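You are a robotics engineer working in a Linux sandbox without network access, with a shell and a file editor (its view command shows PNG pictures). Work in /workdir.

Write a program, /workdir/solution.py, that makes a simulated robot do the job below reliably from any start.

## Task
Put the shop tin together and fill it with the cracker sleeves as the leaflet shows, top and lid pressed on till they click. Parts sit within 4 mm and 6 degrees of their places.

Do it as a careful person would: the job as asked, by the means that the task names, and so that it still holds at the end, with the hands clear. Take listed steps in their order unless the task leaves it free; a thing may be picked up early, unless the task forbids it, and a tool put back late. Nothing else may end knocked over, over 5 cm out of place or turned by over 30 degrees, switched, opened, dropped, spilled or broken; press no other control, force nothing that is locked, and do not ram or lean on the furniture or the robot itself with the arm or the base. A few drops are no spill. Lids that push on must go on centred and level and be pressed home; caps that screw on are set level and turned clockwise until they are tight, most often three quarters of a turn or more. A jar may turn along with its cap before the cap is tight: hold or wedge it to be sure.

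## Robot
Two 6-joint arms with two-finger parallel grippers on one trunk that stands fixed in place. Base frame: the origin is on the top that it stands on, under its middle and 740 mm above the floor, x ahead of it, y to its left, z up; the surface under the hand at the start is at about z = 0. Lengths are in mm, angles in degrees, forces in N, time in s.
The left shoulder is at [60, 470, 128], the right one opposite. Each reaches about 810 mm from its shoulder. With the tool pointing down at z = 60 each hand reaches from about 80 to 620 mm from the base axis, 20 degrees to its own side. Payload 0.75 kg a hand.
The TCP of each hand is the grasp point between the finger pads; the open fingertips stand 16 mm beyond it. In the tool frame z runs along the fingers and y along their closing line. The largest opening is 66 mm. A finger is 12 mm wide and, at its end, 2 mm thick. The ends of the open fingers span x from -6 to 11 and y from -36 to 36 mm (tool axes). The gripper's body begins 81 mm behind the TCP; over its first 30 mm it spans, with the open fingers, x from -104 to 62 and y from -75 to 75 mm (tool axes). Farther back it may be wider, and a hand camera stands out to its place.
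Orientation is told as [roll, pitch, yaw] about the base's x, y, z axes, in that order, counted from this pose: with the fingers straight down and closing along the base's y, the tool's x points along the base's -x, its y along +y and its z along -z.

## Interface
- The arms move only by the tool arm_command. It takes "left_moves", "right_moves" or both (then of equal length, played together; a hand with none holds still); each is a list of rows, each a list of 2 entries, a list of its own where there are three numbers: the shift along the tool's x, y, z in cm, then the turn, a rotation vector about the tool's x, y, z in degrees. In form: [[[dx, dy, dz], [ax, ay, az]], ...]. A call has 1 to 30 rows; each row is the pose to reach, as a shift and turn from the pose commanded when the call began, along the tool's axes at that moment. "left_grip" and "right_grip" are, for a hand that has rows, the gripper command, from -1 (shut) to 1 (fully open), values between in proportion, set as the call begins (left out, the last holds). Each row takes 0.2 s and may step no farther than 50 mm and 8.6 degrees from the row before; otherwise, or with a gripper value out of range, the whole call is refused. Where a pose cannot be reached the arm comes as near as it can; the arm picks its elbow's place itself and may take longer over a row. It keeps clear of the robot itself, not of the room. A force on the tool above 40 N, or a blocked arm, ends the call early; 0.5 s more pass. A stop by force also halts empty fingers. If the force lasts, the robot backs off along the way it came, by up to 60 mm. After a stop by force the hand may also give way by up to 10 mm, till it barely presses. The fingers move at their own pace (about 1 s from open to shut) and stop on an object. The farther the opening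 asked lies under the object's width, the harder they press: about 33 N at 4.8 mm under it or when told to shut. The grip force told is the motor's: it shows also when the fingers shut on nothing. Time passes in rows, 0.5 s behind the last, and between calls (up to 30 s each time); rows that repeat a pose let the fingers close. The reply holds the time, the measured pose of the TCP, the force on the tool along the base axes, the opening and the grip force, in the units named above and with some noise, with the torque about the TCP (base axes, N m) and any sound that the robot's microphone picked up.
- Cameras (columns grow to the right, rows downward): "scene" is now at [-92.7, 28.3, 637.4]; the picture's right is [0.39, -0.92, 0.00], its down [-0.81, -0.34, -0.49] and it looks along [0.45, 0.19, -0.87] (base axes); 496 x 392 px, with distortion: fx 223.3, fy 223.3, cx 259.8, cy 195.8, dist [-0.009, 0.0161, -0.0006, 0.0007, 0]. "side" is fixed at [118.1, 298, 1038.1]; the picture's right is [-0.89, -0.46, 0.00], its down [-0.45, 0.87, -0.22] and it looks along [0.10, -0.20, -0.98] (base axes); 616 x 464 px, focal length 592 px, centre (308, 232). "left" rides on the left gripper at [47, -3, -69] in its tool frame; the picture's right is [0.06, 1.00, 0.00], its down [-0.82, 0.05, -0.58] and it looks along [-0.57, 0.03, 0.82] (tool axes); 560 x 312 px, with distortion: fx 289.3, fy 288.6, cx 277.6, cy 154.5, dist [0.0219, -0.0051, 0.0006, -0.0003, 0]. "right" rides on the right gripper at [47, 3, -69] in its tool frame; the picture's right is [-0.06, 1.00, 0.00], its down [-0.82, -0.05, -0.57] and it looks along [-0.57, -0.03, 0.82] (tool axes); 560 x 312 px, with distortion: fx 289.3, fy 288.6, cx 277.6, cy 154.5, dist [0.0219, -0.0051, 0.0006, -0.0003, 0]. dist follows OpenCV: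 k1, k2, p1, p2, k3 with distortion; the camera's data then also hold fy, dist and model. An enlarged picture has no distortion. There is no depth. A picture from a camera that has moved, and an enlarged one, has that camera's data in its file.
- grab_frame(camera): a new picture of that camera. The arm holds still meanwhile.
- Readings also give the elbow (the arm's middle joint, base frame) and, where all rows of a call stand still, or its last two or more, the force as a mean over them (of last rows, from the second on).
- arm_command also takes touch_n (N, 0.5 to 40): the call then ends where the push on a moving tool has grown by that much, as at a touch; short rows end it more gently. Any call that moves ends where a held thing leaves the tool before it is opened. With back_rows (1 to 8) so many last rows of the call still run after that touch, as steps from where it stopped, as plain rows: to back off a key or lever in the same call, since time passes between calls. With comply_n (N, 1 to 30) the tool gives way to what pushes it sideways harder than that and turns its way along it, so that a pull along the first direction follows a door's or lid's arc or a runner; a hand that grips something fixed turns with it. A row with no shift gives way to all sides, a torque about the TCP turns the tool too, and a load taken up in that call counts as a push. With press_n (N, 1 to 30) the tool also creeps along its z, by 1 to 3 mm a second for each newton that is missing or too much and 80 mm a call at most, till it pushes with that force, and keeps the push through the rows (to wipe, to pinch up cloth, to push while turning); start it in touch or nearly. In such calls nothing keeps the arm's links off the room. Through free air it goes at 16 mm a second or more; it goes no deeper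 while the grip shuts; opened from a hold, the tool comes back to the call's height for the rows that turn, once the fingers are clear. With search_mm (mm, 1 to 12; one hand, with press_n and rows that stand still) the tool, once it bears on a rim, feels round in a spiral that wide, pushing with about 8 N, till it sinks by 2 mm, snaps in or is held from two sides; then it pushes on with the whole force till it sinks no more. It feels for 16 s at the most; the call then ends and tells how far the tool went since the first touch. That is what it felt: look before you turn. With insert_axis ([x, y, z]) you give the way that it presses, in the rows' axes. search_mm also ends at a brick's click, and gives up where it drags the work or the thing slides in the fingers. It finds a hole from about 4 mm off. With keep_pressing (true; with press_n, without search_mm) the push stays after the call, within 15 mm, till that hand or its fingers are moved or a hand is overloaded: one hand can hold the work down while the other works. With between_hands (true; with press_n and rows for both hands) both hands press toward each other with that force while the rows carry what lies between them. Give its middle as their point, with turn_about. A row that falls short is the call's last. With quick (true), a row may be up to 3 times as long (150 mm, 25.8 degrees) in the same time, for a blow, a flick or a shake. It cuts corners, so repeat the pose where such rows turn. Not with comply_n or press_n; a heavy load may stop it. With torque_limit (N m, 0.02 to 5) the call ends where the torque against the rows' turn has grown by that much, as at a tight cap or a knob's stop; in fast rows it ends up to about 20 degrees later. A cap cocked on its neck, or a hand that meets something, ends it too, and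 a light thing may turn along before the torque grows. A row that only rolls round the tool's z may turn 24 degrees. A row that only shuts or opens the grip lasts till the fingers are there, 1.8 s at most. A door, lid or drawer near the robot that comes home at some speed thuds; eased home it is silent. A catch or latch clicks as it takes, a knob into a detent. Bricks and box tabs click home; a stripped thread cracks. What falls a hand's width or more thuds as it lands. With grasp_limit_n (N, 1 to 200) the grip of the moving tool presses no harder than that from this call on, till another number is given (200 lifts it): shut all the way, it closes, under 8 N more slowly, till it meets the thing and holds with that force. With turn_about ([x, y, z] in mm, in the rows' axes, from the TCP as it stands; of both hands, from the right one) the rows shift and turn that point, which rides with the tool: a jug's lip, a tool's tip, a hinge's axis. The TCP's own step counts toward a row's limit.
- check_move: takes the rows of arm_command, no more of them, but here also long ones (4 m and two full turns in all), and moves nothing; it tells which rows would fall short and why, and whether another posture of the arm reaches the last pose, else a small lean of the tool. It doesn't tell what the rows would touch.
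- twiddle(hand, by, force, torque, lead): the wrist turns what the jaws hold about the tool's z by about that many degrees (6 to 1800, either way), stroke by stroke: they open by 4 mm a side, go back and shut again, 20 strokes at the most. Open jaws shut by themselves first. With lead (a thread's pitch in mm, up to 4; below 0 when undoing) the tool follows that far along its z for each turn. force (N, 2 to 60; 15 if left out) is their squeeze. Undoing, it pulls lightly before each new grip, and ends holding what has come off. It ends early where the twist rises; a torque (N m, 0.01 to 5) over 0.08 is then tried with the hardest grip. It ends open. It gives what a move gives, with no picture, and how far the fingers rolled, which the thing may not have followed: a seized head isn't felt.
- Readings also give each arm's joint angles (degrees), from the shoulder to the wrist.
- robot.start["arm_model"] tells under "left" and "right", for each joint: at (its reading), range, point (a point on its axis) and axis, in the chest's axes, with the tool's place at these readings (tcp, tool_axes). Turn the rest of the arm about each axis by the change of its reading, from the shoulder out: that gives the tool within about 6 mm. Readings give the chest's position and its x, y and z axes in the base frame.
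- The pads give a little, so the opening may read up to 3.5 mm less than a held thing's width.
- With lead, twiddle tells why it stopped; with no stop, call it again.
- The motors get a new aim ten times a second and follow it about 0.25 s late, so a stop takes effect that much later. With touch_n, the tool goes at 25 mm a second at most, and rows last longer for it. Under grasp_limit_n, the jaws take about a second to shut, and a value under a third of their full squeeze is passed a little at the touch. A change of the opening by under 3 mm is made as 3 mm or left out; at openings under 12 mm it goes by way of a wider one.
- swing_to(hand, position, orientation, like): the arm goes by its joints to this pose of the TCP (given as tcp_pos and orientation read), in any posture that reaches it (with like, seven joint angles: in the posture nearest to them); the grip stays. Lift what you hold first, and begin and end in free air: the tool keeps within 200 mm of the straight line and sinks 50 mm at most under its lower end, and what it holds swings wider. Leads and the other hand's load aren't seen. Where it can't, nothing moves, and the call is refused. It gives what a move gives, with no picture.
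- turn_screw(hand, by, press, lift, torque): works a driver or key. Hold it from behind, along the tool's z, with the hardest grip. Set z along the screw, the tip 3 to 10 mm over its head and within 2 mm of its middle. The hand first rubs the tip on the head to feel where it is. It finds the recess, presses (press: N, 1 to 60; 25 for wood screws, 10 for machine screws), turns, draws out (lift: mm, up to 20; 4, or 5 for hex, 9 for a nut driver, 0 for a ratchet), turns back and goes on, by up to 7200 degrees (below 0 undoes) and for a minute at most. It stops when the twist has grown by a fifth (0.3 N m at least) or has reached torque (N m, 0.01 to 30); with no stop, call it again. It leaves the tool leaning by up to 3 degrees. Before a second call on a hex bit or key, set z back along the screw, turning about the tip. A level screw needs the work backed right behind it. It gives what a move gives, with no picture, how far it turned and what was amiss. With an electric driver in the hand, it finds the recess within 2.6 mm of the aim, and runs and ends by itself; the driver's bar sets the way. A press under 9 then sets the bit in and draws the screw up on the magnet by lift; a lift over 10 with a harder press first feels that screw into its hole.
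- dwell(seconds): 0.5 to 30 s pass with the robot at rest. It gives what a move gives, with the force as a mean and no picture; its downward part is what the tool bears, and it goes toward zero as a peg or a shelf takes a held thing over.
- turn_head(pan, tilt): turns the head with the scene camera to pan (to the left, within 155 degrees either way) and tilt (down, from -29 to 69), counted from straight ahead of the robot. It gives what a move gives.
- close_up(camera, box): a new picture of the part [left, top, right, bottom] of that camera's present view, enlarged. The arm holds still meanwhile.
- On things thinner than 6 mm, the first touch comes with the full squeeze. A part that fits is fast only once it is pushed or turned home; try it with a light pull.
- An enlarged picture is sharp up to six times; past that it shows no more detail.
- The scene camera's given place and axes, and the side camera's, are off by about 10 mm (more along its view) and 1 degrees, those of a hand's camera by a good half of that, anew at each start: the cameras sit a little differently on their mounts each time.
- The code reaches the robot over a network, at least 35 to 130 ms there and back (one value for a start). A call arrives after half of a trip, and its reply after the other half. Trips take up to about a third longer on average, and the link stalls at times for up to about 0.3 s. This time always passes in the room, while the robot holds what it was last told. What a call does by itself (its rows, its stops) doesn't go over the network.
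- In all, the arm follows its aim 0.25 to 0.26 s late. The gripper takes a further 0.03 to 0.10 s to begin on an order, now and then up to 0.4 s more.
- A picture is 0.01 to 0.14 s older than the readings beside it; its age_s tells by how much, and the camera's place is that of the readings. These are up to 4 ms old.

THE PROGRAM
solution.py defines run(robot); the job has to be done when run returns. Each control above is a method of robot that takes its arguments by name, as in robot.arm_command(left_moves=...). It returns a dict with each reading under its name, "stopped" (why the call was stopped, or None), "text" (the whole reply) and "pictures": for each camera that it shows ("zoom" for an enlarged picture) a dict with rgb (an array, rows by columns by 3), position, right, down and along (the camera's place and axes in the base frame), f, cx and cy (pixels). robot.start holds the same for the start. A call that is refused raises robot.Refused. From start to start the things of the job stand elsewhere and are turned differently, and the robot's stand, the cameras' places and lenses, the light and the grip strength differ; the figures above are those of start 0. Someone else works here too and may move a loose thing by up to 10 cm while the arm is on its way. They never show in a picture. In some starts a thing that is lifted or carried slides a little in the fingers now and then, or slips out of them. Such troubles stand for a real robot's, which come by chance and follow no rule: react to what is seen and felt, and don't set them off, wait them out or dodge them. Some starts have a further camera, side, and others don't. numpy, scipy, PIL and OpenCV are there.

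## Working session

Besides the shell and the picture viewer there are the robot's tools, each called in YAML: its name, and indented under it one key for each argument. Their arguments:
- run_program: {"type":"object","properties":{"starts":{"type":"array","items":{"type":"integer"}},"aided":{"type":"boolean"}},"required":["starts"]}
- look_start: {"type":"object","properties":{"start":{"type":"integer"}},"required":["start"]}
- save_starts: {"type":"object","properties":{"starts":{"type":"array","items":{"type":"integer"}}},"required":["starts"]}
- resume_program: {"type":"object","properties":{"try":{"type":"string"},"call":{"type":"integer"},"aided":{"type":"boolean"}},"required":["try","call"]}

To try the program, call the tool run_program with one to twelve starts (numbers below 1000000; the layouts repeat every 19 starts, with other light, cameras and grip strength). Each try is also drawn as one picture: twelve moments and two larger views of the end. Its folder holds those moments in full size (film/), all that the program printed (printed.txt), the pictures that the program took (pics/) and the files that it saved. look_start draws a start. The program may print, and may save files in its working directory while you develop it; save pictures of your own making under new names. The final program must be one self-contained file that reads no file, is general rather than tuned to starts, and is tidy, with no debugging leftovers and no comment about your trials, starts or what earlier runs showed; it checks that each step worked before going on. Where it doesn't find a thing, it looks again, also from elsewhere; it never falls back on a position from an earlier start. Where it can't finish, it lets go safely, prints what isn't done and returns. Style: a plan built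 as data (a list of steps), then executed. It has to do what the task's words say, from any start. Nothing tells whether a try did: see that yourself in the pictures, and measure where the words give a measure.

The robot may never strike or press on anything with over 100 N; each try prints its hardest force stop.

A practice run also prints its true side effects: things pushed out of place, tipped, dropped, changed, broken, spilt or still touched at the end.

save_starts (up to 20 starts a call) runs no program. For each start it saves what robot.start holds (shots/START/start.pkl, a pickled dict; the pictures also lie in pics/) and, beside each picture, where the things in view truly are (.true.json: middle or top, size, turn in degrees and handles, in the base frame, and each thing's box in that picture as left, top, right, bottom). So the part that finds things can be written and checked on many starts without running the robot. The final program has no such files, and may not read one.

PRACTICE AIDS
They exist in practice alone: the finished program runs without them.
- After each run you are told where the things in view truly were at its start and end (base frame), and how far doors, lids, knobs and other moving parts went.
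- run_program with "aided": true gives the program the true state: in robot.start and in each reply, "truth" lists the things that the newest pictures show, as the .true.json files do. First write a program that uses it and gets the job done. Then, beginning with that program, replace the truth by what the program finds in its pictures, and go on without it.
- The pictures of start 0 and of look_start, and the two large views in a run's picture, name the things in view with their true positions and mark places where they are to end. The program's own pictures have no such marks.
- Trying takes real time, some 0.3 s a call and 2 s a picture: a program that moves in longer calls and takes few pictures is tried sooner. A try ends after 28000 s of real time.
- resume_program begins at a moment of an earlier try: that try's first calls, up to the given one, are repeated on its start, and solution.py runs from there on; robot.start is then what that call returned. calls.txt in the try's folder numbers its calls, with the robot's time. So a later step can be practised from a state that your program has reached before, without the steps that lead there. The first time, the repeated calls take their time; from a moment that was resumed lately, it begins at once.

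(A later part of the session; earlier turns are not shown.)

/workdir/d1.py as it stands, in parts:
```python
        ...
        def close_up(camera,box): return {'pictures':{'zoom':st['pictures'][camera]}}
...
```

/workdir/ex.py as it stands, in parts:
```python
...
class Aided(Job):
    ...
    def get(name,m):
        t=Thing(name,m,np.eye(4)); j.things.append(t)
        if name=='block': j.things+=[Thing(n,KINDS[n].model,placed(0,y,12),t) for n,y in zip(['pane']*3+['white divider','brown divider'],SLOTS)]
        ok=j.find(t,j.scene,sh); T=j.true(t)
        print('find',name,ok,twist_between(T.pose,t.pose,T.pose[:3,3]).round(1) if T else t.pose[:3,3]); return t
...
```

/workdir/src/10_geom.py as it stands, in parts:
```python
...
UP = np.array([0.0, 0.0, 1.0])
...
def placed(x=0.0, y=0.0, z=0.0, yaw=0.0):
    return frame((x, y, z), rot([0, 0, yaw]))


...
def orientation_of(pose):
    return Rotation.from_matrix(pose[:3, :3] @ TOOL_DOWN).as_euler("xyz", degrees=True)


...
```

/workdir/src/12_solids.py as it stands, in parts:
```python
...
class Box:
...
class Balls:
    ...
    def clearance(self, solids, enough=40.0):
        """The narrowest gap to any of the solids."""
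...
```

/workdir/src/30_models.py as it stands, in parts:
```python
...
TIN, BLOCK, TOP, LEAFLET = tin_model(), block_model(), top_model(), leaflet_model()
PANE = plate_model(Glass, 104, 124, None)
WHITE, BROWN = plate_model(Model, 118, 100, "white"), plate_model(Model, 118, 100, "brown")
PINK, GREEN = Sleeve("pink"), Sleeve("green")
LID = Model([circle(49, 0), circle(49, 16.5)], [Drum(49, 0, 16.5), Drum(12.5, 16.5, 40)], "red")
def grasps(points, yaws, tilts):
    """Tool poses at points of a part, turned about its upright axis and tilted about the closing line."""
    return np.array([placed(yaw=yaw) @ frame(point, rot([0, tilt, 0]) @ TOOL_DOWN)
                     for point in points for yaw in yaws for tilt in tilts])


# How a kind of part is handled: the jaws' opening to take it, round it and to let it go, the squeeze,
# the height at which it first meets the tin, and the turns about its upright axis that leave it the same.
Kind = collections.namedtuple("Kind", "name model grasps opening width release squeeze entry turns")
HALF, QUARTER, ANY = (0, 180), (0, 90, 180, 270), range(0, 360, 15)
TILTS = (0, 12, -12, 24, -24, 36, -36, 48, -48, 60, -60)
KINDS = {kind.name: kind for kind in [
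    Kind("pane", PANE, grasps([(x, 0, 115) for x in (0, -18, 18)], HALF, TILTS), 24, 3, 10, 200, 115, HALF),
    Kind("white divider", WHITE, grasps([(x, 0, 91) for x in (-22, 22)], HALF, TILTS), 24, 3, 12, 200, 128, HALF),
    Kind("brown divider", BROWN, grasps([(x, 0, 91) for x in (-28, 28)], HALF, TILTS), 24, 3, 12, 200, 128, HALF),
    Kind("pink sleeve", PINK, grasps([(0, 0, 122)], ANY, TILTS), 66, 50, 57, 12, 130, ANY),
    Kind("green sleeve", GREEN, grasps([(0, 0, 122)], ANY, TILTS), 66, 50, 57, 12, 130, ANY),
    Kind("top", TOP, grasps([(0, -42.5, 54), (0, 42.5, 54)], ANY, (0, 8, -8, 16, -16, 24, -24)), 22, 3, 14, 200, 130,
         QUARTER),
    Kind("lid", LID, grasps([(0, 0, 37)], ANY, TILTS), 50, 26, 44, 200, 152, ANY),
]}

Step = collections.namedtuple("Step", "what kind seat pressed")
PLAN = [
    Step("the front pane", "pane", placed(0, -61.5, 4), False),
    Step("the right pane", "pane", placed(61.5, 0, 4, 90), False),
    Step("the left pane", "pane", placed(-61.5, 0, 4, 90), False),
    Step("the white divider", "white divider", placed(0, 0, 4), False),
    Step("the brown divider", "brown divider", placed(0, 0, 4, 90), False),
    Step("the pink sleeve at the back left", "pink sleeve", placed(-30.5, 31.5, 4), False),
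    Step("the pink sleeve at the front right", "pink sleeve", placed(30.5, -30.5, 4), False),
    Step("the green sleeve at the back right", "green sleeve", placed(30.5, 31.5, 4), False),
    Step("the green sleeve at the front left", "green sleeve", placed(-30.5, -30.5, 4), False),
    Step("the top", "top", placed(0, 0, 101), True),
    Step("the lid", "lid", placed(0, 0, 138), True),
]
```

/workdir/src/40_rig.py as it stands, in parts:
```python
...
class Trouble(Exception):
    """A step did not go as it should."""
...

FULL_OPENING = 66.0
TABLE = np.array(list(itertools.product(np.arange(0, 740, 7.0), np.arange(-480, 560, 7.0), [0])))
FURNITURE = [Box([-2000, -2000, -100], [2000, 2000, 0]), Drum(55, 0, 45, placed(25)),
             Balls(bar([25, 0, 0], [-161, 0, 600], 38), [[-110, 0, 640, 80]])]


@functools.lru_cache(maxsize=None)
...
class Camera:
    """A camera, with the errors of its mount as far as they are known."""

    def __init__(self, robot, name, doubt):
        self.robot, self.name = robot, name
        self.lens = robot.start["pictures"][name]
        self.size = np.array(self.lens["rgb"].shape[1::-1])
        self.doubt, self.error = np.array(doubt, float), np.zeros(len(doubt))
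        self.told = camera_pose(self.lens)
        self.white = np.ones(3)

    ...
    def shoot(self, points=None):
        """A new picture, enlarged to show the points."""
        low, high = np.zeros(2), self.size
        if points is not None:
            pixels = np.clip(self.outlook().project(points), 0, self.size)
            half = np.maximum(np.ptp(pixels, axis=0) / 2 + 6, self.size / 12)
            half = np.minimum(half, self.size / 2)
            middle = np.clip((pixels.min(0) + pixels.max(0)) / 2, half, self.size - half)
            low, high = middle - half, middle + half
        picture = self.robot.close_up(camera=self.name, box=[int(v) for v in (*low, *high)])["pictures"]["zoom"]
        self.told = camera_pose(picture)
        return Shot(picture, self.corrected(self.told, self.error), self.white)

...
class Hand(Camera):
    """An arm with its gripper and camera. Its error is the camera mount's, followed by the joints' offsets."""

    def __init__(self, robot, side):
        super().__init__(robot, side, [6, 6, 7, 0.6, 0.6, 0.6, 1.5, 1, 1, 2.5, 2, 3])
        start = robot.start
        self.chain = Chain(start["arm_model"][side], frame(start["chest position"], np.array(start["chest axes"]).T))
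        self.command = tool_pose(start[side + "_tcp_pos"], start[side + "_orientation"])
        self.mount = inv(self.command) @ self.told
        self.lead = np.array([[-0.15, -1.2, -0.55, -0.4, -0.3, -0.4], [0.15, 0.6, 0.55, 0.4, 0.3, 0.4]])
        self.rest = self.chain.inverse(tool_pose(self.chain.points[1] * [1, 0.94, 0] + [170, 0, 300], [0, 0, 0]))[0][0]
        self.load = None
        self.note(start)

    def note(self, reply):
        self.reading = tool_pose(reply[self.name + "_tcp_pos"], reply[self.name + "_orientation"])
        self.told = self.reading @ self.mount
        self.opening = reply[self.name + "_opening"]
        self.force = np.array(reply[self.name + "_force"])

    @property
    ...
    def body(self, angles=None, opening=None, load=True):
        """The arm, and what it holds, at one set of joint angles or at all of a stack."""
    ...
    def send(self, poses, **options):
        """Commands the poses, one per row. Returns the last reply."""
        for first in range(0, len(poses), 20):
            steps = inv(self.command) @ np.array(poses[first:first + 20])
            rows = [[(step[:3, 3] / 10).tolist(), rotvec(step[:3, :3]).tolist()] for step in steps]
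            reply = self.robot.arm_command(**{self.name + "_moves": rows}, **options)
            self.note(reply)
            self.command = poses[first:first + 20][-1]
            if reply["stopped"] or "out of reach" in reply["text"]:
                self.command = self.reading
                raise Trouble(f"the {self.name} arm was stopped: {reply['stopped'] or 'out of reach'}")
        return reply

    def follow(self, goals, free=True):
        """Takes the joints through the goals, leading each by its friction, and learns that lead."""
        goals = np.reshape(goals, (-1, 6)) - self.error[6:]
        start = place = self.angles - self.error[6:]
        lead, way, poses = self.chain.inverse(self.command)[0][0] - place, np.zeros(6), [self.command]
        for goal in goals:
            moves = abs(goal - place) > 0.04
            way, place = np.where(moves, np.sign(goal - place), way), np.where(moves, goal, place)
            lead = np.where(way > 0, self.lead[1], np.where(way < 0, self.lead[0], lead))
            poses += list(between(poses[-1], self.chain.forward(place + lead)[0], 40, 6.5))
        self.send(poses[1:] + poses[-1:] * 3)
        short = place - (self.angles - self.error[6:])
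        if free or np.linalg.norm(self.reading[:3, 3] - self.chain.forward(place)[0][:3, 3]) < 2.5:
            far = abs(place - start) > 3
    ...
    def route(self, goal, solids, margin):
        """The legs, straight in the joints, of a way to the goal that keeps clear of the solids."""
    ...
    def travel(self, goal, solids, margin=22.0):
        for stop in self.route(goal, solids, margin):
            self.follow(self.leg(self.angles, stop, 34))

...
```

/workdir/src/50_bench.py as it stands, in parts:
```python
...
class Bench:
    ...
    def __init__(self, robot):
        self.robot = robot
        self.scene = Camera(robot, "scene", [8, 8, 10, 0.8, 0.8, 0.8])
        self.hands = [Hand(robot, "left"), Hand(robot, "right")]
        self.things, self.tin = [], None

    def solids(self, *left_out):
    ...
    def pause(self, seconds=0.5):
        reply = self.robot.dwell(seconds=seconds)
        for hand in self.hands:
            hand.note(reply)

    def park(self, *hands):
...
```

View /workdir/v/a.png

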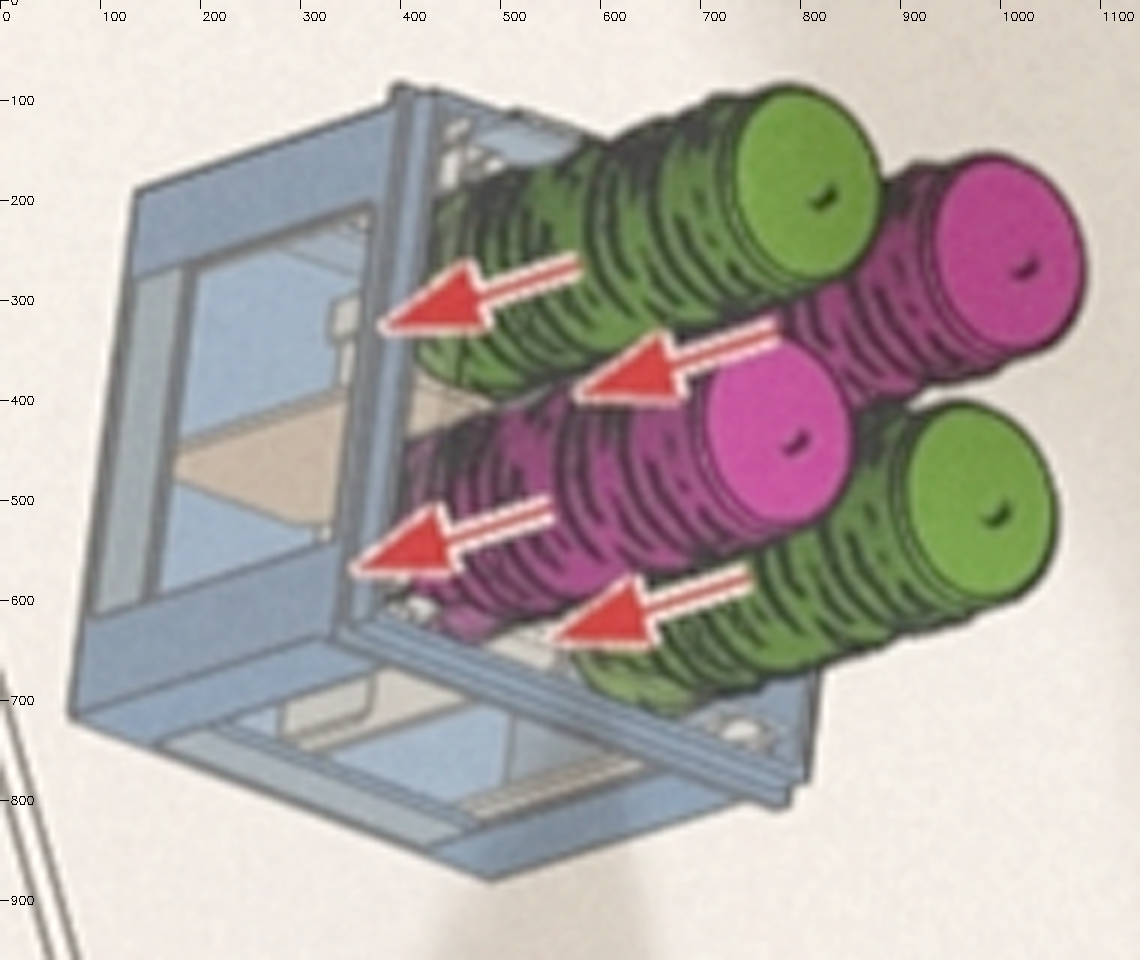

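```bash
cd /workdir && cp -r src src_old && python - <<'E'
import re
s=open('src/30_models.py').read()
i=s.index('# How a kind of part is handled')
s=s[:i]+'''# How a kind of part is handled: the jaws' opening to take it, round it and to let it go, the squeeze,
# the height at which it first meets the tin, and the turns about its upright axis that leave it the same.
Kind = collections.namedtuple("Kind", "name model grasps opening held release squeeze entry turns")
HALF, QUARTER, ANY = (0, 180), (0, 90, 180, 270), range(0, 360, 15)
TILTS = (0, 12, -12, 24, -24, 36, -36, 48, -48, 60, -60)
THIN, STACK = (0.7, 6), (38, 54)
KINDS = {kind.name: kind for kind in [
    Kind("pane", PANE, grasps([(x, 0, 115) for x in (0, -18, 18)], HALF, TILTS), 26, THIN, 10, 200, 115, HALF),
    Kind("white divider", WHITE, grasps([(-22, 0, 91), (22, 0, 91)], HALF, TILTS), 26, THIN, 12, 200, 128, HALF),
    Kind("brown divider", BROWN, grasps([(-28, 0, 91), (28, 0, 91)], HALF, TILTS), 26, THIN, 12, 200, 128, HALF),
    Kind("pink sleeve", PINK, grasps([(0, 0, 122)], ANY, TILTS), 66, STACK, 57, 12, 130, ANY),
    Kind("green sleeve", GREEN, grasps([(0, 0, 122)], ANY, TILTS), 66, STACK, 57, 12, 130, ANY),
    Kind("top", TOP, grasps([(0, -43.3, 53), (0, 43.3, 53)], ANY, (0, 8, -8, 16, -16, 24, -24)), 22, THIN, 14, 200, 130,
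         QUARTER),
    Kind("lid", LID, grasps([(0, 0, 37)], ANY, TILTS), 50, (18, 29), 44, 200, 156, ANY),
]}

# The open fingers, wedged into the top's collar, press on its very middle.
IN_COLLAR = grasps([(0, 0, 54)], ANY, TILTS)

# Seats are in the tin's axes: its solid wall is the back one, at +y.
Step = collections.namedtuple("Step", "action what kind seat", defaults=(None, None))
PLAN = [
    Step("look_round", "find the tin"),
    Step("calibrate", "calibrate the hands and cameras on the tin"),
    Step("take_stock", "find the parts"),
    Step("fit_in", "fit the front pane", "pane", placed(0, -61.5, 4)),
    Step("fit_in", "fit the right pane", "pane", placed(61.5, 0, 4, 90)),
    Step("fit_in", "fit the left pane", "pane", placed(-61.5, 0, 4, 90)),
    Step("fit_in", "fit the white divider", "white divider", placed(0, 0, 4)),
    Step("fit_in", "fit the brown divider", "brown divider", placed(0, 0, 4, 90)),
    Step("fit_in", "put a pink sleeve in at the back left", "pink sleeve", placed(-31, 31, 4)),
    Step("fit_in", "put a pink sleeve in at the front right", "pink sleeve", placed(31, -31, 4)),
    Step("fit_in", "put a green sleeve in at the back right", "green sleeve", placed(31, 31, 4)),
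    Step("fit_in", "put a green sleeve in at the front left", "green sleeve", placed(-31, -31, 4)),
    Step("press_top", "put the top on and press it till it clicks", "top", placed(0, 0, 105.5)),
    Step("press_lid", "put the lid on and press it till it clicks", "lid", placed(0, 0, 143.5)),
]
'''
open('src/30_models.py','w').write(s)

s=open('src/40_rig.py').read()
s=s.replace('''FULL_OPENING = 66.0
''','''class Link:
    """The robot's controls. Every reply brings the hands' readings and the count of clicks up to date."""

    def __init__(self, robot):
        self.robot, self.start = robot, robot.start
        self.hands, self.clicks = [], 0

    def __call__(self, control, **arguments):
        try:
            reply = getattr(self.robot, control)(**arguments)
        except self.robot.Refused as refusal:
            raise Trouble(f"{control} was refused: {refusal}") from None
        for hand in self.hands:
            if hand.name + "_tcp_pos" in reply:
                hand.note(reply)
        self.clicks += sum(str(reply.get("heard")).count(sound) for sound in ("snap", "click"))
        return reply


FULL_OPENING = 66.0
STILL = [[0, 0, 0], [0, 0, 0]]
''')
s=s.replace('''    def __init__(self, robot, name, doubt):
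        self.robot, self.name = robot, name
        self.lens = robot.start["pictures"][name]''','''    def __init__(self, link, name, doubt):
        self.link, self.name = link, name
        self.lens = link.start["pictures"][name]''')
s=s.replace('picture = self.robot.close_up(camera=self.name, box=[int(v) for v in (*low, *high)])["pictures"]["zoom"]','picture = self.link("close_up", camera=self.name, box=[int(v) for v in (*low, *high)])["pictures"]["zoom"]')
s=s.replace('''    def __init__(self, robot, side):
        super().__init__(robot, side,''','''    def __init__(self, link, side):
        super().__init__(link, side,''').replace('start = robot.start\n','start = link.start\n')
s=s.replace('''        self.force = np.array(reply[self.name + "_force"])
''','')
s=s.replace('''            reply = self.robot.arm_command(**{self.name + "_moves": rows}, **options)
            self.note(reply)
''','''            reply = self.link("arm_command", **{self.name + "_moves": rows}, **options)
''').replace('''        """Commands the poses, one per row. Returns the last reply."""''','''        """Commands the poses, one per row."""''').replace('''or 'out of reach'}")
        return reply
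''','''or 'out of reach'}")

    def relax(self):
        """Makes the command the pose that the arm is in, which ends any push."""
        pose = self.reading
        self.link("swing_to", hand=self.name, position=pose[:3, 3].tolist(), orientation=orientation_of(pose).tolist())
        self.command = pose

    def press(self, force):
        """Pushes straight down for a moment, and with more than the tool's own control gives by going deeper."""
        down = self.pose[:3, :3].T @ -UP
        if force <= 30:
            self.link("arm_command", **{self.name + "_moves": [STILL] * 12}, press_n=force, insert_axis=down.tolist())
        else:
            self.link("arm_command", **{self.name + "_moves": [[(0.4 * down).tolist(), [0, 0, 0]]] * 5})
''')
s=s.replace('''        for stop in self.route(goal, solids, margin):''','''        if min(self.body(end).clearance([CLUTTER]) for end in (self.angles, goal)) > margin:
            solids = solids + [CLUTTER]
        for stop in self.route(goal, solids, margin):''')
s=s.replace('''[[-110, 0, 640, 80]])]
''','''[[-110, 0, 640, 80]])]
CLUTTER = Box([0, -900, 0], [900, 900, 135])  # where things that are no part of the job may stand
''')
open('src/40_rig.py','w').write(s)

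s=open('src/50_bench.py').read()
s=s.replace('''        self.robot = robot
        self.scene = Camera(robot, "scene", [8, 8, 10, 0.8, 0.8, 0.8])
        self.hands = [Hand(robot, "left"), Hand(robot, "right")]
        self.things, self.tin = [], None
''','''        self.link = Link(robot)
        self.scene = Camera(self.link, "scene", [8, 8, 10, 0.8, 0.8, 0.8])
        self.hands = self.link.hands = [Hand(self.link, "left"), Hand(self.link, "right")]
        self.things, self.tin = [], None
''')
s=s.replace('''        reply = self.robot.dwell(seconds=seconds)
        for hand in self.hands:
            hand.note(reply)
''','''        self.link("dwell", seconds=seconds)
''')
open('src/50_bench.py','w').write(s)
E
grep -n "robot" src/40_rig.py src/50_bench.py
```

```text
src/40_rig.py:1:# ---------------------------------------------------------------- the robot
src/40_rig.py:14:    """The robot's controls. Every reply brings the hands' readings and the count of clicks up to date."""
src/40_rig.py:16:    def __init__(self, robot):
src/40_rig.py:17:        self.robot, self.start = robot, robot.start
src/40_rig.py:22:            reply = getattr(self.robot, control)(**arguments)
src/40_rig.py:23:        except self.robot.Refused as refusal:
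src/50_bench.py:30:    """The robot and all that it knows of the table."""
src/50_bench.py:32:    def __init__(self, robot):
src/50_bench.py:33:        self.link = Link(robot)
```

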